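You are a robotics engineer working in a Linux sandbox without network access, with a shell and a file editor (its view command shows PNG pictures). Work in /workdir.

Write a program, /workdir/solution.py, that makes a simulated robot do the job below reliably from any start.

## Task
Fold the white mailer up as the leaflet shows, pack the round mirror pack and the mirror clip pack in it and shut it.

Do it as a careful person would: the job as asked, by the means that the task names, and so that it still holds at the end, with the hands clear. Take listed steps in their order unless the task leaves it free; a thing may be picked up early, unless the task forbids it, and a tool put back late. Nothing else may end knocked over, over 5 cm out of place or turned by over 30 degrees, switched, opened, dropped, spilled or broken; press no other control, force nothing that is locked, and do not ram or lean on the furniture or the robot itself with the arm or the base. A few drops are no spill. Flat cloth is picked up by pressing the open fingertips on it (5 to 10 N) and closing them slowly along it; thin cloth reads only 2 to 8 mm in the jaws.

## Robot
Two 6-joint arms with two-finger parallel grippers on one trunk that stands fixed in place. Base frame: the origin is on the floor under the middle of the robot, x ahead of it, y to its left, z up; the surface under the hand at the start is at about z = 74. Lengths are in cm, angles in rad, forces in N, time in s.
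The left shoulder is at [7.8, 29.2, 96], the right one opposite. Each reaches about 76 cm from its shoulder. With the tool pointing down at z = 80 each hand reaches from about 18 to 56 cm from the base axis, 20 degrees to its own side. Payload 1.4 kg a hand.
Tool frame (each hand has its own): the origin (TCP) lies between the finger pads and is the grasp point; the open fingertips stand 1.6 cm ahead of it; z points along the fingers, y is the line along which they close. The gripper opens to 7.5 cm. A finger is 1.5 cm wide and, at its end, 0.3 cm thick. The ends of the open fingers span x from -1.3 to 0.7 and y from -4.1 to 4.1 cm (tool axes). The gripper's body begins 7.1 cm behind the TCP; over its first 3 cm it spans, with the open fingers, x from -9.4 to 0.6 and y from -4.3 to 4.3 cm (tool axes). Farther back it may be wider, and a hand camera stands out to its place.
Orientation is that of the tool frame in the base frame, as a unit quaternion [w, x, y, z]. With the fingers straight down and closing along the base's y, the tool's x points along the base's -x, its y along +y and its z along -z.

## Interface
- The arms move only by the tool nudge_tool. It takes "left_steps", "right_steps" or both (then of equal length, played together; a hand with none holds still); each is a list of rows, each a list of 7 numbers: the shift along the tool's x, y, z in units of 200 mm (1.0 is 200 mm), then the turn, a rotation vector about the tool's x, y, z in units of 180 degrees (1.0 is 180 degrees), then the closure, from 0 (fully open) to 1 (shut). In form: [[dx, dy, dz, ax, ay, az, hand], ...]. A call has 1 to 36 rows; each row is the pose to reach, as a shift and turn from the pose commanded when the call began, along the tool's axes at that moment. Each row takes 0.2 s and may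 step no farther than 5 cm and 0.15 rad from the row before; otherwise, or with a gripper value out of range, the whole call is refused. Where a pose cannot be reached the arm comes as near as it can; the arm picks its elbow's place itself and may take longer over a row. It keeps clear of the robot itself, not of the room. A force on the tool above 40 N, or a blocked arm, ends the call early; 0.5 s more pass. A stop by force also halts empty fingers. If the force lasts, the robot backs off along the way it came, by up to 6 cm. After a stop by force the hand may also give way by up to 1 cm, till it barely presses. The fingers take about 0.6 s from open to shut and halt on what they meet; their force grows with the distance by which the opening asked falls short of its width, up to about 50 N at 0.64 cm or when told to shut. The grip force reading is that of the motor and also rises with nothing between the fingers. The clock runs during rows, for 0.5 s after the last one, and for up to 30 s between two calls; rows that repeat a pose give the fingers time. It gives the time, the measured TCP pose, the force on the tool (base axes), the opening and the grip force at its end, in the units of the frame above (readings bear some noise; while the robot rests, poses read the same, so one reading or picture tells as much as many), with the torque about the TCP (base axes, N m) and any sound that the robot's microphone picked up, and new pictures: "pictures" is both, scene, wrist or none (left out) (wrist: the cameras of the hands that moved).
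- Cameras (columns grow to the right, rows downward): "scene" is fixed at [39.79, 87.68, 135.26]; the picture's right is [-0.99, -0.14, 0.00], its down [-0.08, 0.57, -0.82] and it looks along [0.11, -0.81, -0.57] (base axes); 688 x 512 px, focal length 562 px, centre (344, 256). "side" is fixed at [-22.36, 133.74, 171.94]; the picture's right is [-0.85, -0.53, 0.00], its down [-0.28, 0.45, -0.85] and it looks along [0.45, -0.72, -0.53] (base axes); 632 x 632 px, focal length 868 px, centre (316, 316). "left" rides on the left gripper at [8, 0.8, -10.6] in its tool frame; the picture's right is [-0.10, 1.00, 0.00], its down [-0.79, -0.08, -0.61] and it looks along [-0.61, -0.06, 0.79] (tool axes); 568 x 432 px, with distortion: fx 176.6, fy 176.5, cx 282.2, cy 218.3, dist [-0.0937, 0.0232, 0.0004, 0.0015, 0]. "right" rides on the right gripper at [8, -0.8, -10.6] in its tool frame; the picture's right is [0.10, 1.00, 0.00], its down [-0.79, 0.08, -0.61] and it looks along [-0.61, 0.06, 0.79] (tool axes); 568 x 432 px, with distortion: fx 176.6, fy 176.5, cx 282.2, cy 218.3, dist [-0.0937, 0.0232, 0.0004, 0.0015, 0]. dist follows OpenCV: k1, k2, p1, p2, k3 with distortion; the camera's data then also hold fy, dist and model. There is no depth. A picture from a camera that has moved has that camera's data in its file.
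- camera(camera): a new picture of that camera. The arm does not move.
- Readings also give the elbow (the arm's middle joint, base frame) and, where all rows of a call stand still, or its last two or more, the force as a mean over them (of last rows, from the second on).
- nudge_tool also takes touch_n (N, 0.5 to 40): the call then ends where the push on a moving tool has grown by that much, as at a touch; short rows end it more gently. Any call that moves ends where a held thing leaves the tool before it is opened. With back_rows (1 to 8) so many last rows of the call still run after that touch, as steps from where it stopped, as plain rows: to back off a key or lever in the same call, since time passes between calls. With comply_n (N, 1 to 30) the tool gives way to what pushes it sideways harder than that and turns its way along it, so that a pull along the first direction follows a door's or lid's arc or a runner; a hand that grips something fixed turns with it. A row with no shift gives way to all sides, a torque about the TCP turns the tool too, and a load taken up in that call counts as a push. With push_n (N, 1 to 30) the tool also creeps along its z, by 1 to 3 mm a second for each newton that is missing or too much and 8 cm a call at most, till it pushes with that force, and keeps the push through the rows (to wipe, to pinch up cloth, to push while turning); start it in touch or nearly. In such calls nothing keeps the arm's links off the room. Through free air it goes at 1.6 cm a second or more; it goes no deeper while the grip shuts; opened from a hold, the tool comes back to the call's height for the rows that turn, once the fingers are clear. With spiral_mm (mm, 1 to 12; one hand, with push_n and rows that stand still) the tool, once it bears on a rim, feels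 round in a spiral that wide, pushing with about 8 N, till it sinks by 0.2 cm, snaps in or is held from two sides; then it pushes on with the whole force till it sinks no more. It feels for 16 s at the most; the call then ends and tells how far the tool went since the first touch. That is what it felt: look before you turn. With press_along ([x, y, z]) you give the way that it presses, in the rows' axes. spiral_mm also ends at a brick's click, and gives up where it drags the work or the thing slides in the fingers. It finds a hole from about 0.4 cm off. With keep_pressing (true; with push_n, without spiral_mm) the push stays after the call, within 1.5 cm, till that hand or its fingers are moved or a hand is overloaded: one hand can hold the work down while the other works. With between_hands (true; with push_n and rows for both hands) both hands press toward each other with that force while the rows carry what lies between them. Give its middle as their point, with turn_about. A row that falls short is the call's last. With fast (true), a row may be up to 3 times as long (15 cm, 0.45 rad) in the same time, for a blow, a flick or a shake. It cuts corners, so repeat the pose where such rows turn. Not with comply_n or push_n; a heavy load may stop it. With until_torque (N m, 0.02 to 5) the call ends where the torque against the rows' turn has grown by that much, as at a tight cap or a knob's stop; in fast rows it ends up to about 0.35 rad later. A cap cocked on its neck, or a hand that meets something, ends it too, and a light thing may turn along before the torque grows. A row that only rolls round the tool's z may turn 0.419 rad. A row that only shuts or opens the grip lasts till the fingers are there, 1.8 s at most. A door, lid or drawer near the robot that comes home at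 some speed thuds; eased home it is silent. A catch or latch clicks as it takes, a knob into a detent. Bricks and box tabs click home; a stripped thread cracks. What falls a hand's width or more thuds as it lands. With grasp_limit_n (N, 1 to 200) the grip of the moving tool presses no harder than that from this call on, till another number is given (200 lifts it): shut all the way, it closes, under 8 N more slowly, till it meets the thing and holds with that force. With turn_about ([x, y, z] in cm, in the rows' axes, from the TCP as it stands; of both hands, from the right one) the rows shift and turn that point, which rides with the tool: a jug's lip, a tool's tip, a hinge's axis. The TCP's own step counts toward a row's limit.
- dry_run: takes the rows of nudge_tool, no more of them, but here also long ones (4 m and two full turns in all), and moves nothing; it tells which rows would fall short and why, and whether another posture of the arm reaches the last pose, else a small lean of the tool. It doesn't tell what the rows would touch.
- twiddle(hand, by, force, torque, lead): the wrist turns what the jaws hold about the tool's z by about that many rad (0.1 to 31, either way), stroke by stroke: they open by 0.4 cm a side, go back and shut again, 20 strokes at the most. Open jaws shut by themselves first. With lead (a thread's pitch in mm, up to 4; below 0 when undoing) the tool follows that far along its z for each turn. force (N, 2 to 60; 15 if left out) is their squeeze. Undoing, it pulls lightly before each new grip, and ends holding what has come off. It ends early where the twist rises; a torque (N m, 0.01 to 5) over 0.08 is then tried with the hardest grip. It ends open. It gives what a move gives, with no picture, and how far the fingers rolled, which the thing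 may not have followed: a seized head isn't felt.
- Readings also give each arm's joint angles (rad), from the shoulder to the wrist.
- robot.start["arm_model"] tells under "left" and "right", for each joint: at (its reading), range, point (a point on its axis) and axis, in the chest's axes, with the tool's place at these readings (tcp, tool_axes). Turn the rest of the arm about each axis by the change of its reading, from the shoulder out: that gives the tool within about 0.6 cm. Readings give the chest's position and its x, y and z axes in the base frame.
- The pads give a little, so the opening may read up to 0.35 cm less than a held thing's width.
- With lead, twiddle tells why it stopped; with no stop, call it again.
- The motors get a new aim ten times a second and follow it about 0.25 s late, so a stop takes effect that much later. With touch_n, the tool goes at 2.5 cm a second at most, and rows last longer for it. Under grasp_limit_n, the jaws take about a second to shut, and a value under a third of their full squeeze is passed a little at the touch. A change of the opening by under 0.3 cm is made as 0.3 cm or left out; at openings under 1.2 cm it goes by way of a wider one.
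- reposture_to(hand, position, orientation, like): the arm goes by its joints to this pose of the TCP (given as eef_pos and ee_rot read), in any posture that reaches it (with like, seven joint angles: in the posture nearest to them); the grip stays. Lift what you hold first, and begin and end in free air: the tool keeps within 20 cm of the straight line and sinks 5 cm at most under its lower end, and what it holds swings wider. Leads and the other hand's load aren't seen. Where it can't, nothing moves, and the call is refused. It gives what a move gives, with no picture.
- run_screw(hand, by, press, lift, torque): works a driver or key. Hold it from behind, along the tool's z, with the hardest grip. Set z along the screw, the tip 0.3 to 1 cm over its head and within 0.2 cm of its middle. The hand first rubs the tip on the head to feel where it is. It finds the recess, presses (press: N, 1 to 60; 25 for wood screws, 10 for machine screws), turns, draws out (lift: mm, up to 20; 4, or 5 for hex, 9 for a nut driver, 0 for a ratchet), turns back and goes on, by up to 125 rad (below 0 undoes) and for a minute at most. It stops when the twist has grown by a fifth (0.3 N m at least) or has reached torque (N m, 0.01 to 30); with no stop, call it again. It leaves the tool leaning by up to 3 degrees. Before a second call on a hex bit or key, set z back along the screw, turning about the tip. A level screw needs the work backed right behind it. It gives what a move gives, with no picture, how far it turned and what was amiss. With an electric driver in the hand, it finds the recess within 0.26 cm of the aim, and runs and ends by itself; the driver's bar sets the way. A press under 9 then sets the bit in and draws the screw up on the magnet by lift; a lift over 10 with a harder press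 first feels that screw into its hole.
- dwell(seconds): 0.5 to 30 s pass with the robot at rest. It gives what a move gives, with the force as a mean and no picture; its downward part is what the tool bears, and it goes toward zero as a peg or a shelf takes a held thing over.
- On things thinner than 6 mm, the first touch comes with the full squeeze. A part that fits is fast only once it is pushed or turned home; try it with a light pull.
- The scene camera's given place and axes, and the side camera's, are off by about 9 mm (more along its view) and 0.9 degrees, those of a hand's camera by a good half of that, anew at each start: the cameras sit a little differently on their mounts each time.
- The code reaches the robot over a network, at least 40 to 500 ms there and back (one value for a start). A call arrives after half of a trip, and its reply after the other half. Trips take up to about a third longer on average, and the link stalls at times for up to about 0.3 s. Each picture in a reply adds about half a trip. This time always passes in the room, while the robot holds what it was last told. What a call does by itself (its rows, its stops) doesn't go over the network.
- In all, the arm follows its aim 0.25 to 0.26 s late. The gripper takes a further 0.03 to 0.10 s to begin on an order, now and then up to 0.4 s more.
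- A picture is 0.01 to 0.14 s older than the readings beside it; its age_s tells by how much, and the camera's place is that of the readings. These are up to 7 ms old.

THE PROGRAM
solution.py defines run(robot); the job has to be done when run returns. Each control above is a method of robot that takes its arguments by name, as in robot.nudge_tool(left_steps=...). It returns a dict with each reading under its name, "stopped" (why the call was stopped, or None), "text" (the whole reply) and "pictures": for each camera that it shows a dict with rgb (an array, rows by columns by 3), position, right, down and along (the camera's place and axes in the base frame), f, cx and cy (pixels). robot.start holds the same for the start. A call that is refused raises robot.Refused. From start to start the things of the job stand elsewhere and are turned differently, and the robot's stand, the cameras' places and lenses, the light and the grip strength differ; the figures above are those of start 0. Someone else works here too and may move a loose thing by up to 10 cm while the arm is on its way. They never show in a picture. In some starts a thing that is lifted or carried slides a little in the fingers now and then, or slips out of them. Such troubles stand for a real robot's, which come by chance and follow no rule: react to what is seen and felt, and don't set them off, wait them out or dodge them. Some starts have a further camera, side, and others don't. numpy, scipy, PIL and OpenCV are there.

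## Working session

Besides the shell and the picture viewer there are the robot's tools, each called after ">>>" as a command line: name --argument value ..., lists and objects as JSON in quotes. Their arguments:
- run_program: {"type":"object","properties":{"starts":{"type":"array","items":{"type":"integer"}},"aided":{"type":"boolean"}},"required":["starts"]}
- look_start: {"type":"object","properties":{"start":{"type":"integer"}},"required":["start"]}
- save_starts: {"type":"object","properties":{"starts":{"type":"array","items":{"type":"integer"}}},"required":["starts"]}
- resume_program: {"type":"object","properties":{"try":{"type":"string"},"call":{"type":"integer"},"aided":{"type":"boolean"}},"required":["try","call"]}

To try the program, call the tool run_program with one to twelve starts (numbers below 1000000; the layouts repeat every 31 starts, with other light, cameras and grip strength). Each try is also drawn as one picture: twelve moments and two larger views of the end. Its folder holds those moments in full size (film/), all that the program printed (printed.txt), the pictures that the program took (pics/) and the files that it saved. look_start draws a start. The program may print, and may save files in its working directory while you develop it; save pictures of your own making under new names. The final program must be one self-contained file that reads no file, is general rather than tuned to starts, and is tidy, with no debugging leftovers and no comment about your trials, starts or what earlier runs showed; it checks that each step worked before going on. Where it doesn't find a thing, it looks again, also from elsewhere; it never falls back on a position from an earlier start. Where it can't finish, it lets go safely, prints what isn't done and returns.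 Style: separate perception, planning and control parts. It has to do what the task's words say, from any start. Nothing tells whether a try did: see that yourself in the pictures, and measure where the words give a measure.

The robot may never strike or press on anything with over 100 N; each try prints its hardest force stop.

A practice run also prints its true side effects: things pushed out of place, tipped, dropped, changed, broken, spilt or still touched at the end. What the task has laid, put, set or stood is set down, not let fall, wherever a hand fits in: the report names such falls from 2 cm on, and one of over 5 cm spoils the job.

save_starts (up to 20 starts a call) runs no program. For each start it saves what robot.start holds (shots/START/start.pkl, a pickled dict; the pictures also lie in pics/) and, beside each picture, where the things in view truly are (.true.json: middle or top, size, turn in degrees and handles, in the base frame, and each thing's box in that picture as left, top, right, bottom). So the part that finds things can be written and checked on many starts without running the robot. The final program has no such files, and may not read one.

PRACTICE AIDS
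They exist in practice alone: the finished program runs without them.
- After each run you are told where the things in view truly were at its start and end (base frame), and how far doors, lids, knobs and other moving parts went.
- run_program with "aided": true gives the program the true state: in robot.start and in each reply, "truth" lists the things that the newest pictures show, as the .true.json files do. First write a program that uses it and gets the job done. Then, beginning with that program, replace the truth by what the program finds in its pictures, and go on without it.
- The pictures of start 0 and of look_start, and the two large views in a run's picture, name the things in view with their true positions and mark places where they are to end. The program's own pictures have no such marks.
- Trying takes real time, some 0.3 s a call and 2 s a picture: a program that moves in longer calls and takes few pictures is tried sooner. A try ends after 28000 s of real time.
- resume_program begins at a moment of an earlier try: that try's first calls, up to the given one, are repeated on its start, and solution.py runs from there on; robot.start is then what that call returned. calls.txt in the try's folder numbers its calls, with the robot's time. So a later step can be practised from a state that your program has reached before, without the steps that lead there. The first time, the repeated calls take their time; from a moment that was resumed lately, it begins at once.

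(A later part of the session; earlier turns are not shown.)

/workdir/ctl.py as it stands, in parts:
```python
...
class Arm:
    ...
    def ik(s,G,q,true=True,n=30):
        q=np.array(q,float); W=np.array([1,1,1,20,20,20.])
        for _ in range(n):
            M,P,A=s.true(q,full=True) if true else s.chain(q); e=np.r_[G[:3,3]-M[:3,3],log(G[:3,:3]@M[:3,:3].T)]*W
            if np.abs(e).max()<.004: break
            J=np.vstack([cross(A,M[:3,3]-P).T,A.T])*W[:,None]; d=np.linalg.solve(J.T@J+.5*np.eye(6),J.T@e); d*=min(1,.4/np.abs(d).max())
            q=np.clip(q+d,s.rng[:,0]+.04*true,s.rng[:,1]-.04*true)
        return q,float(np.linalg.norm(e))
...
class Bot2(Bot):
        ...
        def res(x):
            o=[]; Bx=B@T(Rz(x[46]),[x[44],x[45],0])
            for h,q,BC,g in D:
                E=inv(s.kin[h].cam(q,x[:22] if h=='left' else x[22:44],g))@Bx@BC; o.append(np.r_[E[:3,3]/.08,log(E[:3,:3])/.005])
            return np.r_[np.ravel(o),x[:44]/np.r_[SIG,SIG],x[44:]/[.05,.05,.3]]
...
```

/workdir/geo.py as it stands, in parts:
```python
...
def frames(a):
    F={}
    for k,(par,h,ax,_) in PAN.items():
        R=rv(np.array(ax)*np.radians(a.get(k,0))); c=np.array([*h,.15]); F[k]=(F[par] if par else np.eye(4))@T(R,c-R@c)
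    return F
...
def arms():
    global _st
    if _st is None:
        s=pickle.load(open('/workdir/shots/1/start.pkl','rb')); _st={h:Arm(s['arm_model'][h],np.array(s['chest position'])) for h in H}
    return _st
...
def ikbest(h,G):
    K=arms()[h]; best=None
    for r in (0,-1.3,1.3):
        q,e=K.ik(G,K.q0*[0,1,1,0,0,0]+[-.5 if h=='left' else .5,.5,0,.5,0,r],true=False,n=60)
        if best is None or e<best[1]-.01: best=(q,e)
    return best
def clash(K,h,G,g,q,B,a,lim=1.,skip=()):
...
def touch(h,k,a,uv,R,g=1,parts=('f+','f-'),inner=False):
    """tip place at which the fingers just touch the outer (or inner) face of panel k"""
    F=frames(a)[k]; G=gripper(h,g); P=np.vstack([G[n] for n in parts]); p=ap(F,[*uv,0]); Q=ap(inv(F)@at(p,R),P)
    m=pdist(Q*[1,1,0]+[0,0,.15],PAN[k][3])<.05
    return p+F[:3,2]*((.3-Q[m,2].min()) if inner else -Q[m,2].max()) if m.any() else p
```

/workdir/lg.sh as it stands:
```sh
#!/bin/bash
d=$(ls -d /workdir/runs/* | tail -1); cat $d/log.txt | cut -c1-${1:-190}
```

```bash
cd /workdir && ./lg.sh 200
```

```text
T 225 [40.4  2.9] -6.4 bw=83 fw=81 l=-29 rbe=-42
 228 l goal [-6.11  3.    6.72] err [-0.1   0.04  0.01] rot [ 0.1  0.1 -0.3] load [ 0.31 -0.59 -0.88 -0.02 -0.05  0.09] open 5.0
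 229 l goal [1.04 3.   2.41] err [-0.8   0.73  0.85] rot [0.5 2.6 1.5] load [  5.72  -3.59 -15.75  -0.01  -0.16  -0.01] open 5.04
T 231 [40.4  2.9] -6.7 bw=83 fw=148 lbe=-40 lfe=-30 rbe=-42 rfe=-30
T 237 [40.5  2.9] -6.7 bw=83 fw=96 lfe=-42 l=-29 rbe=-42 rfe=-42
T 241 [40.5  2.9] -6.7 bw=83 fw=96 lfe=-42 l=-29 rbe=-42 rfe=-42
MARK m7 call 241
 244 l goal [-3.77  8.37  3.51] err [-2.33  1.58 -0.22] rot [ 3.7  4.6 -0.2] load [ 1.86 -4.43 -4.29 -0.16  0.21 -0.08] open 0.0
T 246 [40.5  2.8] -6.9 tilt 2 74.5 bw=85 fw=114 lbe=-39 lfe=22 liw=2 low=-8 lwt=4 rbe=-42 rfe=-42 row=2
T 251 [41.2  2.9] -9.8 bw=85 fw=96 lfe=4 rbe=-42 rfe=-42
 253 l goal [4.02 8.12 3.49] err [ 0.61 -0.48  0.2 ] rot [-0.5 -1.5 -0.1] load [ 0.23  0.58 -0.23 -0.09  0.06 -0.07] open 0.03
T 255 [41.2  2.9] -9.8 bw=85 fw=96 lbe=-42 lfe=4 llw=15 rbe=-42 rfe=-42
T 260 [41.2  2.9] -9.9 fw=96 lbe=-42 lfe=4 llw=15 rbe=-42 rfe=-42
MARK m8 call 263
P 7.04,-0.31|-0.41,-0.06 6.70,-0.32|0.05,-0.07 6.45,-0.32|0.75,-0.11 4.98,3.57|0.29,0.39
T 270 [41.2  3.1] -10.1 bw=83 fw=96 lbe=-41 lfe=4 liw=37 rbe=-41 rfe=-42
T 274 [41.2  3. ] -9.9 bw=83 fw=96 liw=14 l=-29 rbe=-41 rfe=-42
MARK m9 call 275
 278 l goal [-0.5  20.22  6.22] err [-0.19 -0.27 -0.49] rot [-0.1  0.2 -0.3] load [ 0.49 -0.81  2.02  0.01  0.17 -0.21] open 0.0
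T 280 [41.2  3. ] -9.9 bw=83 fw=88 lbe=-41 lfe=5 liw=49 low=2 lwt=20 rbe=-41 rfe=-42
 281 l goal [-0.41 17.64  7.74] err [-0.23 -0.17 -0.63] rot [-0.2  0.6 -0.2] load [-0.12 -1.87  1.58  0.21 -0.   -0.02] open 1.99
T 283 [41.2  3. ] -9.9 bw=83 fw=87 lbe=-41 lfe=5 liw=64 llw=14 low=2 lwt=22 rbe=-41 rfe=-42
 284 l goal [-0.3  14.93  7.85] err [-0.28  0.06 -0.56] rot [ 0.1  0.5 -0.2] load [ 0.43 -2.33  0.34  0.23  0.12 -0.06] open 4.97
T 286 [41.2  3. ] -9.9 bw=83 fw=87 lbe=-41 lfe=5 liw=77 llw=14 low=2 lwt=22 rbe=-41 rfe=-42
 288 l goal [-0.31 11.58  7.1 ] err [-0.28  0.35 -0.88] rot [1.6 0.8 0.1] load [-0.38 -0.86  0.16 -0.11 -0.05 -0.03] open 5.6
T 290 [41.2  3. ] -9.9 bw=83 fw=86 lbe=-41 lfe=3 liw=108 llw=14 low=2 lwt=21 rbe=-41 rfe=-42
 291 l goal [-0.35  9.7   5.23] err [-0.44  0.46 -0.82] rot [ 1.3  0.7 -0.1] load [ 0.63 -1.21 -0.16  0.1   0.24 -0.07] open 5.32
T 293 [41.2  3. ] -9.9 bw=83 fw=86 lbe=-41 lfe=3 liw=132 llw=14 low=2 lwt=19 rbe=-41 rfe=-42
 295 l goal [-0.42  9.47  3.53] err [-0.68 -0.57 -0.64] rot [-0.6  1.2 -0.5] load [ 0.44  0.74  0.81 -0.08  0.11 -0.04] open 4.03
T 297 [41.2  3. ] -9.9 bw=83 fw=86 lbe=-41 lfe=2 liw=70 llw=14 lwt=7 rbe=-41 rfe=-42
 298 l goal [-0.47 10.    2.64] err [-0.16 -0.73 -0.11] rot [-1.2  0.3 -0.5] load [-0.03  0.35 -0.31 -0.1  -0.02  0.02] open 2.24
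T 300 [41.2  3. ] -9.9 bw=83 fw=86 lbe=-41 lfe=2 liw=69 llw=14 lwt=7 rbe=-41 rfe=-42
 302 l goal [-0.5  10.37  2.37] err [ 0.12 -1.06  0.14] rot [-1.7 -0.1 -0.2] load [-0.5   1.05 -0.54 -0.21 -0.2  -0.04] open 1.23
T 304 [41.2  3. ] -9.9 bw=83 fw=86 lbe=-41 lfe=2 liw=69 llw=14 lwt=7 rbe=-41 rfe=-42
 304 l goal [-0.5  10.37  2.37] err [ 0.12 -1.06  0.14] rot [-1.7 -0.1 -0.2] load [-0.5   1.05 -0.54 -0.21 -0.2  -0.04] open 1.23
 305 l goal [-0.5  10.37  2.37] err [0.17 0.02 0.08] rot [ 0.2 -0.1 -0.3] load [-1.01  0.24 -0.72 -0.12 -0.3   0.05] open 0.0
T 307 [41.2  3. ] -9.9 bw=83 fw=86 lbe=-41 lfe=2 liw=69 llw=14 lwt=7 rbe=-41 rfe=-42
MARK end call 308
```

```bash
cd /workdir && cat > t.py <<'E'
from geo import *
K=arms()['left']; X,Y=40,0; B=T(p=[X,Y,74]); res=[]
def test(k,R0,u,r,A,ts,back=0):
    o={}; mm=99; q=None
    for t in ts:
        a={**A,k:t}; R=ori(*R0); uv=((6.65+u),10.5+r); p=touch('left',k,a,uv,R)-back*frames(a)[k][:3,2]; G=B@at(p,R)
        q,e=ikbest('left',G) if q is None else K.ik(G,q,true=False)
        if e>.1: return -1,0,{}
        mm=min(mm,np.degrees(np.minimum(q-K.rng[:,0],K.rng[:,1]-q)).min())
        for n,v in clash(K,'left',G,1,q,B,a,3).items():
            if not n.endswith(k) or n[0]!='f': o[n]=min(o.get(n,9),v)
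    return min(o.values(),default=3),mm,o
A=dict(fw=85,bw=83,l=-29,llw=15,lfe=75)
for yaw in (0,30,50,70):
  for az in (-110,-90,-70,-50):
    for tl in (30,40,50):
      for u,r in ((3.2,4.8),):
        c,m,o=test('lbe',(yaw,az,tl),u,r,A,(-42,-10),1.2)
        if m>10: res.append((round(float(c),1),round(m),yaw,az,tl,min(o,key=o.get) if o else ''))
for x in sorted(res)[::-1][:10]: print(x)
E
python3 t.py
```

```text
(2.7, 37, 30, -90, 40, 'body:llw')
(2.3, 38, 0, -90, 50, 'body:llw')
(2.2, 40, 50, -90, 40, 'cam:llw')
(1.9, 51, 50, -70, 40, 'cam:llw')
(1.8, 42, 30, -70, 50, 'body:llw')
(1.8, 38, 30, -90, 50, 'body:table')
(1.6, 42, 50, -70, 50, 'body:table')
(1.6, 35, 70, -70, 40, 'cam:llw')
(1.4, 34, 30, -90, 30, 'body:llw')
(1.2, 38, 50, -90, 30, 'cam:llw')
```

```bash
cd /workdir && ls && wc -l *.py
```

```text
__pycache__
ctl.py
dev.py
feas.py
fk.py
geo.py
ident.py
lg.sh
mont.py
ops.py
pics
runs
shots
solution.py
start0
t.py
v
vis.py
  189 ctl.py
  145 dev.py
   24 feas.py
   20 fk.py
  105 geo.py
   36 ident.py
   15 mont.py
  127 ops.py
   12 solution.py
   20 t.py
   52 vis.py
  745 total
```

```bash
cd /workdir && cat dev.py ctl.py
```

```text
import numpy as np, pickle, os, json
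from scipy.spatial.transform import Rotation as Rot
from PIL import Image
np.set_printoptions(precision=2, suppress=True, linewidth=200)
def Rq(q): return Rot.from_quat([q[1],q[2],q[3],q[0]]).as_matrix()
def qR(R):
    x,y,z,w=Rot.from_matrix(R).as_quat(); return [float(w),float(x),float(y),float(z)]
def rv(v): return Rot.from_rotvec(v).as_matrix()
def Rx(d): return rv([np.radians(d),0,0])
def Ry(d): return rv([0,np.radians(d),0])
def Rz(d): return rv([0,0,np.radians(d)])
def T(R=np.eye(3),p=(0,0,0)):
    M=np.eye(4); M[:3,:3]=R; M[:3,3]=p; return M
def inv(M): return T(M[:3,:3].T,-M[:3,:3].T@M[:3,3])
def ap(M,p): return np.asarray(p,float)@M[:3,:3].T+M[:3,3]
def log(R): return Rot.from_matrix(R).as_rotvec()
DOWN=np.diag([-1.,1,-1])
TIP=np.array([-0.3,0,1.6])
def at(p,R,pt=TIP): return T(R,np.asarray(p,float)-R@np.asarray(pt,float))
def lerp(A,B,s,pt=TIP):
    R=A[:3,:3]@rv(s*log(A[:3,:3].T@B[:3,:3]))
    return at((1-s)*ap(A,pt)+s*ap(B,pt),R,pt)
class Kin:
    def __init__(s,m,chest):
        k=[0,1,3,4,5,6]
        s.q0=np.array(m['at'])[k]; s.rng=np.array(m['range'])[k]; s.pt=np.array(m['point'])[k]+chest
        s.ax=np.array(m['axis'])[k]; s.ax/=np.linalg.norm(s.ax,axis=1)[:,None]
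        s.M=T(Rot.from_matrix(np.array(m['tool_axes']).T).as_matrix(),np.array(m['tcp'])+chest)
    def fk(s,q,full=False):
        G=np.eye(4); P=[];A=[]
        for i in range(6):
            P.append(ap(G,s.pt[i])); A.append(G[:3,:3]@s.ax[i])
            R=rv(s.ax[i]*(q[i]-s.q0[i])); G=G@T(R,s.pt[i]-R@s.pt[i])
        M=G@s.M
        return (M,np.array(P),np.array(A)) if full else M
    def jac(s,q):
        M,P,A=s.fk(q,True); return M,np.vstack([np.cross(A,M[:3,3]-P).T,A.T])
    def ik(s,M,q=None,n=40):
        q=np.array(s.q0 if q is None else q,float); W=np.array([1,1,1,20,20,20.])
        for _ in range(n):
            C,J=s.jac(q); e=np.r_[M[:3,3]-C[:3,3],log(M[:3,:3]@C[:3,:3].T)]*W
            if np.abs(e).max()<.005: break
            J=J*W[:,None]; d=np.linalg.solve(J.T@J+.5*np.eye(6),J.T@e); d*=min(1,.4/np.abs(d).max())
            q=np.clip(q+d,s.rng[:,0],s.rng[:,1])
        return q,float(np.linalg.norm(e))
H=('left','right')
class Bot:
    def __init__(s,robot,state=None):
        s.r=robot; s.last=robot.start; s.f=open('log.txt','w'); s.n=0; s.hist=[]; s.dry=False
        if state is None:
            s.kin={h:Kin(robot.start['arm_model'][h],np.array(robot.start['chest position'])) for h in H}
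            s.cmd={h:s.meas(h) for h in H}; s.grip={h:0. for h in H}; s.mem={}
        else:
            s.kin,s.cmd,s.grip,s.mem,s.n=pickle.load(open(state,'rb'))
    def log(s,*a): print(*a,file=s.f,flush=True)
    def mark(s,name):
        pickle.dump((s.kin,s.cmd,s.grip,s.mem,s.n),open(f'{name}.pkl','wb')); s.log('MARK',name,'call',s.n)
    def meas(s,h): return T(Rq(s.last[h+'_ee_rot']),s.last[h+'_eef_pos'])
    def q(s,h): return np.array(s.last[h+'_joint angles'])[[0,1,3,4,5,6]]
    def force(s,h): return np.array(s.last.get(h+'_mean force',s.last[h+'_wrist_force']))
    def call(s,name,**k):
        r=getattr(s.r,name)(**k); s.n+=1
        if 'left_eef_pos' in r:
            s.last=r
        if r['stopped']: s.log('  STOP',s.n,r['stopped'][:150])
        for l in r['text'].split('\n'):
            if 'sound' in l or 'heard' in l or 'short' in l or 'click' in l: s.log('  TEXT',s.n,l[:200])
        return r
    def go(s,left=None,right=None,step=2.5,turn=.12,hold=0,**kw):
        """each hand: a list of poses or (pose, grip)"""
        way={}
        for h,w in zip(H,(left,right)):
            if w is None: continue
            if not isinstance(w,list): w=[w]
            g=s.grip[h]; o=[(s.cmd[h],g)]
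            for x in w:
                if isinstance(x,tuple): g=x[1]; x=x[0]
                o.append((o[-1][0] if x is None else x,g))
            way[h]=o
        n=max(len(w) for w in way.values())
        for w in way.values(): w+= [w[-1]]*(n-len(w))
        rows={h:[] for h in way}
        for i in range(1,n):
            m=1
            for w in way.values():
                A,B=w[i-1][0],w[i][0]
                m=max(m,np.linalg.norm(A[:3,3]-B[:3,3])/step,np.linalg.norm(log(A[:3,:3].T@B[:3,:3]))/turn)
            m=int(np.ceil(m-1e-6))
            for h,w in way.items():
                for j in range(1,m+1): rows[h].append((lerp(w[i-1][0],w[i][0],j/m),w[i-1][1]+(w[i][1]-w[i-1][1])*j/m))
        for h in rows:
            q=s.q(h)
            for M,g in rows[h]:
                q,e=s.kin[h].ik(M,q)
                if e>.1: s.log('UNREACHABLE',h,ap(M,TIP),q,e); raise RuntimeError('unreachable')
        for h in rows: rows[h]+=[rows[h][-1]]*hold
        N=len(next(iter(rows.values()))); pics=kw.pop('pictures',None)
        for a in range(0,N,36):
            k=dict(kw)
            for h in rows:
                I=inv(s.cmd[h]); k[h+'_steps']=[[*map(float,(I@M)[:3,3]/20),*map(float,log((I@M)[:3,:3])/np.pi),float(np.clip(g,0,1))] for M,g in rows[h][a:a+36]]
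            if s.dry:
                d=s.call('dry_run',**{x:k[x] for x in k if x.endswith('_steps')})
                if 'fall short' in d['text']: raise RuntimeError('short')
            if pics and a+36>=N: k['pictures']=pics
            r=s.call('nudge_tool',**k)
            if r['stopped'] and 'stopped in row' in r['stopped']:
                i=int(r['stopped'].split('stopped in row')[1].split()[0].strip(':,'))-1+a
                for h in rows:
                    A=rows[h][i-1][0] if i>a else s.cmd[h]; B=rows[h][i][0]; d=B[:3,3]-A[:3,3]
                    u=(s.meas(h)[:3,3]-A[:3,3])@d/max(d@d,1e-9)
                    s.cmd[h]=lerp(A,B,u); s.grip[h]=rows[h][i][1]
                break
            for h in rows: s.cmd[h],s.grip[h]=rows[h][min(a+35,N-1)]
        s.hist.append((s.n,{h:(s.cmd[h].copy(),s.meas(h),s.q(h),s.force(h),np.array(s.last[h+'_ft_torque'])) for h in H}))
        return r
    def settle(s,h,M,n=3,tol=.08,gain=1.):
        for _ in range(n):
            e=ap(M,TIP)-ap(s.meas(h),TIP)
            if np.linalg.norm(e)<tol: break
            s.go(**{h:T(p=gain*e)@s.cmd[h]})
    def snap(s,cam,name=None):
        r=s.call('camera',camera=cam); p=r['pictures'][cam]
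        if name:
            Image.fromarray(p['rgb']).save(name+'.png')
            pickle.dump(dict(pic=p,truth=r.get('truth'),meas={h:s.meas(h) for h in H},q={h:s.q(h) for h in H},cmd=dict(s.cmd),open={h:s.last[h+'_opening'] for h in H}),open(name+'.pkl','wb'))
        return r
    def truth(s,cams=('side','scene')):
        t=s.mem.setdefault('truth',{}); new={}
        for c in cams:
            for x in s.call('camera',camera=c)['truth']: new[x['name'].replace('white mailer ','')]=x
        t.update(new); return new
    def angles(s,tag='',cams=('side',)):
        t=s.truth(cams); m=t.get('white mailer',{})
        s.log(tag,s.n,m.get('centre'),m.get('yaw'),m.get('tilt'),{''.join(w[0] for w in k.split()):round(v['now']) for k,v in sorted(t.items()) if 'now' in v and abs(v['now'])>.9})
        return t
    def state(s,h,B=np.eye(4),tag=''):
        I=inv(B); s.log(tag,s.n,h,'cmd',ap(I@s.cmd[h],TIP),'meas',ap(I@s.meas(h),TIP),'rot',np.degrees(I[:3,:3]@log(s.meas(h)[:3,:3]@s.cmd[h][:3,:3].T)).round(1),'F',(I[:3,:3]@s.force(h)).round(1),'open',s.last[h+'_opening'])
def boxframe(truth):
    t={x['name']:x for x in truth}; m=t['white mailer']
    return T(Rz(m['yaw']+90),[m['centre'][0],m['centre'][1],74.])

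def ori(yaw=0,az=0,tilt=0):
    """tool turned by yaw about the vertical, then the fingers swung by tilt toward the azimuth az"""
    return Rz(az)@Ry(-tilt)@Rz(-az)@Rz(yaw)@DOWN
from vis import *
def rod(a,t):
    K=np.array([[0,-a[2],a[1]],[a[2],0,-a[0]],[-a[1],a[0],0]]); return np.eye(3)+np.sin(t)*K+(1-np.cos(t))*K@K
def rv(v):
    t=np.sqrt(v[0]**2+v[1]**2+v[2]**2); return rod(np.asarray(v)/t,t) if t>1e-12 else np.eye(3)
def log(R): return cv2.Rodrigues(np.ascontiguousarray(R))[0].ravel()
def X6(x): return T(rv(x[:3]),x[3:6])
def cross(a,b): return np.stack([a[...,1]*b[...,2]-a[...,2]*b[...,1],a[...,2]*b[...,0]-a[...,0]*b[...,2],a[...,0]*b[...,1]-a[...,1]*b[...,0]],-1)
BIAS=np.array([-.0008,.0025,.003,0,.001,0])
KP=np.array([80,80,80,10,10,10.])
SIG=np.r_[[.03]*6,[.008]*3,[.4]*3,[.002,.004,.004,.15,.15,.15],.002,.002,.008,.003]
class Arm:
    def __init__(s,m,chest):
        k=[0,1,3,4,5,6]
        s.q0=np.array(m['at'])[k]; s.rng=np.array(m['range'])[k]; s.pt=np.array(m['point'])[k]+chest
        s.ax=np.array(m['axis'])[k]; s.ax/=np.linalg.norm(s.ax,axis=1)[:,None]
        s.M=T(Rot.from_matrix(np.array(m['tool_axes']).T).as_matrix(),np.array(m['tcp'])+chest)
        s.x=np.zeros(22); s.mount=None
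    def chain(s,q):
        R=np.eye(3); p=np.zeros(3); P=np.empty((6,3)); A=np.empty((6,3))
        for i in range(6):
            P[i]=R@s.pt[i]+p; A[i]=R@s.ax[i]; R=R@rod(s.ax[i],q[i]-s.q0[i]); p=P[i]-R@s.pt[i]
        return T(R,p)@s.M,P,A
    def grav(s,q):
        M,P,A=s.chain(q); C=np.array([(P[2]+P[1])/2,(P[2]+P[3])/2,P[4],ap(M,[-4.4,0,-11])]); m=np.array([1.2,1.2,.8,1.])
        return np.array([(m[f:]*.0981)@(cross(C[f:]-P[j],np.array([0,0,-1.]))@A[j]) for j,f in ((1,0),(2,1),(3,2),(4,3))])
    def true(s,q,x=None,full=False,g=None):
        x=s.x if x is None else x; d=x[:6].copy(); d[1:5]+=x[18:22]*(s.grav(q) if g is None else g)
        M,P,A=s.chain(q+d); M=X6(x[12:18])@M
        return (M,P,A) if full else M
    def cam(s,q,x=None,g=None):
        x=s.x if x is None else x; return s.true(q,x,g=g)@s.mount@X6(x[6:12])
    def ik(s,G,q,true=True,n=30):
        q=np.array(q,float); W=np.array([1,1,1,20,20,20.])
        for _ in range(n):
            M,P,A=s.true(q,full=True) if true else s.chain(q); e=np.r_[G[:3,3]-M[:3,3],log(G[:3,:3]@M[:3,:3].T)]*W
            if np.abs(e).max()<.004: break
            J=np.vstack([cross(A,M[:3,3]-P).T,A.T])*W[:,None]; d=np.linalg.solve(J.T@J+.5*np.eye(6),J.T@e); d*=min(1,.4/np.abs(d).max())
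            q=np.clip(q+d,s.rng[:,0]+.04*true,s.rng[:,1]-.04*true)
        return q,float(np.linalg.norm(e))
    def lag(s,q):
        M,P,A=s.chain(q); r=np.linalg.norm((P[3]-P[1])[:2])/100; r2=np.linalg.norm((P[3]-P[2])[:2])/100
        return np.array([.0068,.0075+.04*r,.002+.06*r2,.0145,.015,.013])
    def give(s,q,F,pt=TIP):
        M,P,A=s.chain(q); return (cross(A,ap(M,pt)-P)@F[:3]/100+(A@F[3:] if len(F)>3 else 0))/KP
class Bot2(Bot):
    def __init__(s,robot,state=None):
        s.r=robot; s.last=robot.start; s.f=open('log.txt','w'); s.n=0; s.hist=[]; s.dry=True
        if state is None:
            s.kin={h:Arm(robot.start['arm_model'][h],np.array(robot.start['chest position'])) for h in H}
            s.cmd={h:s.meas(h) for h in H}; s.grip={h:0. for h in H}; s.mem={'goal':{h:s.meas(h) for h in H},'F':{h:np.zeros(3) for h in H}}
            for h in H: s.kin[h].mount=inv(s.meas(h))@campose(robot.start['pictures'][h])
        else:
            s.kin,s.cmd,s.grip,s.mem,s.n=pickle.load(open(state,'rb'))
        s.B=s.mem.get('B',np.eye(4)); global LAST; LAST=s
    def mark(s,name): s.mem['B']=s.B; Bot.mark(s,name)
    def q(s,h): return s.kin[h].ik(s.meas(h),Bot.q(s,h),true=False)[0]
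    def pose(s,h): return s.kin[h].true(s.q(h))
    def tip(s,h,pt=TIP): return ap(inv(s.B)@s.pose(h),pt)
    def go(s,left=None,right=None,step=3,turn=.1,hold=1,fresh=False,**kw):
        """waypoints: dict(p=,R=,g=,F=,pt=) in the box frame"""
        way={}
        for h,w in zip(H,(left,right)):
            if w is None: continue
            o=[(s.pose(h) if fresh else s.mem['goal'][h],s.grip[h],np.r_[s.mem['F'][h],0,0,0][:6],step,0)]
            for x in (w if isinstance(w,list) else [w]):
                M,g,F,_,_=o[-1]; L=inv(s.B)@M; pt=x.get('pt',TIP)
                o.append((s.B@at(x.get('p',ap(L,pt))+np.array(x.get('d',[0,0,0.])),x.get('R',L[:3,:3]),pt),x.get('g',g),np.r_[s.B[:3,:3]@x.get('F',np.zeros(3)),s.B[:3,:3]@x.get('M',np.zeros(3))],x.get('v',step),x.get('n',0)))
            way[h]=o
        n=max(len(w) for w in way.values())
        for w in way.values(): w+=[w[-1]]*(n-len(w))
        pts={h:[] for h in way}
        for i in range(1,n):
            m=1
            for w in way.values():
                A,B=w[i-1][0],w[i][0]
                v=w[i][3]; m=max(m,w[i][4],np.linalg.norm(A[:3,3]-B[:3,3])/v,np.linalg.norm(log(A[:3,:3].T@B[:3,:3]))/min(turn,.08*v),np.linalg.norm(w[i][2]-w[i-1][2])/(3*v))
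            m=int(np.ceil(m-1e-6))
            for h,w in way.items():
                for j in range(1,m+1): u=j/m; pts[h].append((lerp(w[i-1][0],w[i][0],u),w[i-1][1]+(w[i][1]-w[i-1][1])*u,w[i-1][2]+(w[i][2]-w[i-1][2])*u,2/m if w[i][4] else 2))
        rows={}; s.pts=pts
        for h in pts:
            K=s.kin[h]; q=s.q(h); ql=K.ik(way[h][0][0],q)[0]; gl=K.give(ql,way[h][0][2]); d=s.mem.setdefault('dir',{}).get(h,np.zeros(6)); rows[h]=[]
            for M,g,F,ease in pts[h]:
                q,e=K.ik(M,ql)
                if e>.1: s.log('UNREACHABLE',h,ap(inv(s.B)@M,TIP),q,e); raise RuntimeError('unreachable')
                gv=K.give(q,F); dq=q-ql+.1*(gv-gl); d=d+np.clip(np.where(np.abs(dq)>.0003*ease,np.sign(dq),d)-d,-ease,ease); ql=q; gl=gv
                rows[h].append((K.chain(np.clip(q+d*K.lag(q)+gv-BIAS,K.rng[:,0]+.01,K.rng[:,1]-.01))[0],g))
            s.mem['dir'][h]=d; s.mem.setdefault('fq',{})[h]=q
        out={h:[] for h in rows}
        for i in range(len(next(iter(rows.values())))):
            pv={h:rows[h][i-1][0] if i else s.cmd[h] for h in rows}
            m=int(np.ceil(max(max(np.linalg.norm(pv[h][:3,3]-rows[h][i][0][:3,3])/4.9,np.linalg.norm(log(pv[h][:3,:3].T@rows[h][i][0][:3,:3]))/.145,.1) for h in rows)))
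            for h in rows: out[h]+=[(lerp(pv[h],rows[h][i][0],j/m,np.zeros(3)),rows[h][i][1]) for j in range(1,m+1)]
        for h in out: out[h]+=[out[h][-1]]*hold
        N=len(next(iter(out.values())))
        for a in range(0,N,36):
            k={}
            for h in out:
                I=inv(s.cmd[h]); k[h+'_steps']=[[*map(float,(I@M)[:3,3]/20),*map(float,log((I@M)[:3,:3])/np.pi),float(np.clip(g,0,1))] for M,g in out[h][a:a+36]]
            if s.dry and 'fall short' in s.call('dry_run',**k)['text']: raise RuntimeError('short')
            r=s.call('nudge_tool',**k,**kw)
            for h in out: s.cmd[h],s.grip[h]=out[h][min(a+35,N-1)]
            if r['stopped']:
                for h in out: s.cmd[h]=s.meas(h); s.mem['goal'][h]=s.pose(h); s.mem['F'][h]=np.zeros(3)
                raise RuntimeError('stopped')
        for h in out: s.mem['goal'][h]=pts[h][-1][0]; s.mem['F'][h]=pts[h][-1][2]
        return r
    def state(s,h,tag=''):
        I=inv(s.B); G=s.mem['goal'][h]; M=s.pose(h)
        s.log(tag,s.n,h[0],'goal',ap(I@G,TIP),'err',ap(I@M,TIP)-ap(I@G,TIP),'rot',np.degrees(I[:3,:3]@log(M[:3,:3]@G[:3,:3].T)).round(1),'load',s.load(h).round(2),'open',s.last[h+'_opening'])
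    def load(s,h):
        K=s.kin[h]; q=s.q(h); t=(K.ik(s.cmd[h],q,true=False)[0]-q-s.mem['dir'][h]*K.lag(q)+BIAS)*KP; M,P,A=K.chain(q)
        J=np.c_[cross(A,ap(M,TIP)-P)/100,A]; w=np.linalg.lstsq(np.r_[J/np.array([.2,.6,.5,.05,.05,.05])[:,None],np.diag([.1,.1,.1,2,2,2])],np.r_[t/np.array([.2,.6,.5,.05,.05,.05]),np.zeros(6)],rcond=None)[0]
        return np.r_[s.B[:3,:3].T@w[:3],s.B[:3,:3].T@w[3:]]
    def calibrate(s,B):
        mask=np.zeros((432,568),np.uint8); mask[185:,150:420]=1; s.B=B; D=[]
        for h,sg in (('left',1),('right',-1)):
            o='right' if h=='left' else 'left'; s.B=T(p=[0,0,74])
            s.go(**{o:dict(p=[28,-sg*36,16],R=DOWN)}); s.B=B
            for p,yaw,az,tilt in [([0,8,13],0,0,0),([0,8,12],-70,-60,15),([3,0,7],-45,-45,30),([-4,2,7],30,-60,15),([5,14,7],50,0,20),([-2,16,7],-30,0,0),([-6,12,9],-90,-90,25),([8,6,9],0,-20,25)]:
                try: s.go(**{h:dict(p=np.array(p)*[1,sg,1],R=ori(sg*yaw,sg*az,tilt))})
                except RuntimeError: continue
                s.state(h); pic=s.call('camera',camera=h)['pictures'][h]; q=s.q(h)
                CB,ok,res,sc=fit_flat(pic,inv(s.kin[h].cam(q))@B,ranges=(25,14,8,4,3,3),mask=mask)
                if (np.abs(res)<1).sum()>70: D.append((h,q,inv(CB),s.kin[h].grav(q)))
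        def res(x):
            o=[]; Bx=B@T(Rz(x[46]),[x[44],x[45],0])
            for h,q,BC,g in D:
                E=inv(s.kin[h].cam(q,x[:22] if h=='left' else x[22:44],g))@Bx@BC; o.append(np.r_[E[:3,3]/.08,log(E[:3,:3])/.005])
            return np.r_[np.ravel(o),x[:44]/np.r_[SIG,SIG],x[44:]/[.05,.05,.3]]
        f=least_squares(res,np.zeros(47),loss='soft_l1',x_scale=np.r_[SIG,SIG,1,1,1]); s.kin['left'].x=f.x[:22]; s.kin['right'].x=f.x[22:44]
        s.B=B@T(Rz(f.x[46]),[f.x[44],f.x[45],0]); s.log('calib',len(D),np.abs(f.fun[:6*len(D)]).mean(),f.x[44:],f.x[6:12],f.x[28:34])
        for h in H: s.mem['goal'][h]=s.pose(h)
W=dict
def reframe(b,Bn,hands=H):
    b.B=Bn
def drag(b,Bn,pl=(0,8),pr=(0,-8),F=5):
    b.go(left=W(p=[*pl,8],R=ori(-30,-45,10),g=1),right=W(p=[*pr,8],R=ori(30,45,10),g=1))
    b.go(left=W(p=[*pl,1]),right=W(p=[*pr,1]))
    b.go(left=W(p=[*pl,.3],F=[0,0,-F]),right=W(p=[*pr,.3],F=[0,0,-F]),step=.7)
    D=inv(b.B)@Bn
    b.go(left=W(p=ap(D,[*pl,.3]),R=D[:3,:3]@ori(-30,-45,10),F=[0,0,-F]),right=W(p=ap(D,[*pr,.3]),R=D[:3,:3]@ori(30,45,10),F=[0,0,-F]),step=.7); b.state('left'); b.state('right')
    b.go(left=W(d=[0,0,2]),right=W(d=[0,0,2]),step=1)
    b.B=Bn; b.go(left=W(p=[0,9,10]),right=W(p=[0,-9,10])); locate(b)
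def locate(b):
    mask=np.zeros((432,568),np.uint8); mask[185:,150:420]=1; o=[]
    for h in H:
        pic=b.call('camera',camera=h)['pictures'][h]; C=b.kin[h].cam(b.q(h))
        CB,ok,res,sc=fit_flat(pic,inv(C)@b.B,ranges=(30,14,8,4,3,3),mask=mask); D=inv(b.B)@C@CB; o.append([D[0,3],D[1,3],np.degrees(np.arctan2(D[1,0],D[0,0]))])
    b.log('locate',np.array(o).ravel()); x,y,a=np.mean(o,0); b.B=b.B@T(Rz(a),[x,y,0]); b.log(' B',b.B[:2,3],np.degrees(np.arctan2(b.B[1,0],b.B[0,0])))
PIV={'left outer wall':(0,10.83),'right outer wall':(0,-10.83),'front wall':(-6.65,0),'back wall':(6.65,0)}
def tframe(b,cams=('side','scene'),tag=None,quiet=False):
    """true box frame and angles"""
    t=b.truth(cams); m=t.get('white mailer')
    if m is None: t.update(b.truth(('left','right'))); m=t['white mailer']
    A=[(0,0)]; P=[m['centre'][:2]]
    for k,v in PIV.items():
        if k in t: A.append(v); P.append(t[k]['pivot'][:2])
    a=np.radians(m['yaw']+90); A=np.array(A); P=np.array(P)
    if len(A)>2:
        a0=A-A.mean(0); p0=P-P.mean(0); a=np.arctan2((a0[:,0]*p0[:,1]-a0[:,1]*p0[:,0]).sum(),(a0*p0).sum())
    R=Rz(np.degrees(a)); c=P.mean(0)-R[:2,:2]@A.mean(0)
    b.ang={''.join(w[0] for w in k.split()):v['now'] for k,v in sorted(t.items()) if 'now' in v}
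    if not quiet: b.log(tag or 'T',b.n,c.round(1),round(np.degrees(a),1),*(('tilt',m['tilt'],m['centre'][2]) if m['tilt'] else ()),' '.join(f'{k}={v:.0f}' for k,v in b.ang.items() if abs(v)>1.5))
    return T(R,[*c,74])
class Fake:
    """kinematics only: catches unreachable rows and python errors"""
    class Refused(Exception): pass
    def __init__(s,ang={}): s.ang=ang; s.start=Fake.st
def _fake_call(s,name,**k):
    s.n+=1; return dict(text='',stopped=None)
def fake(fn,ang={}):
    import collections; Fake.st=collections.defaultdict(lambda:7.)
    import builtins,sys
    Bot2.call=_fake_call; Bot2.meas=lambda s,h:s.cmd[h]; Bot2.force=lambda s,h:np.zeros(3); Bot2.snap=lambda *a,**k:None; Bot2.mark=lambda *a:None; Bot2.state=lambda *a,**k:None
    def q(s,h):
        Q=s.mem.setdefault('fq',{}); K=s.kin[h]; q0=Q.get(h,K.q0); Q[h]=K.ik(s.cmd[h],q0,true=False,n=60)[0]; return Q[h]
    Bot2.pose=lambda s,h:s.mem["goal"][h]; Bot2.q=q; Bot2.log=lambda s,*a: print(*a) if a and a[0] in('UNREACHABLE','LOW') else None
    global FAKE; FAKE=ang; os.chdir("/workdir/v")
    try: fn(Fake()); print("fake ok")
    except RuntimeError:
        import traceback; print([(f.lineno,f.name) for f in traceback.extract_tb(sys.exc_info()[2])[1:]])
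FAKE=None
_tf=tframe
def tframe(b,*a,**k):
    if FAKE is not None:
        import collections; b.ang=collections.defaultdict(float,FAKE); return b.B
    return _tf(b,*a,**k)
```

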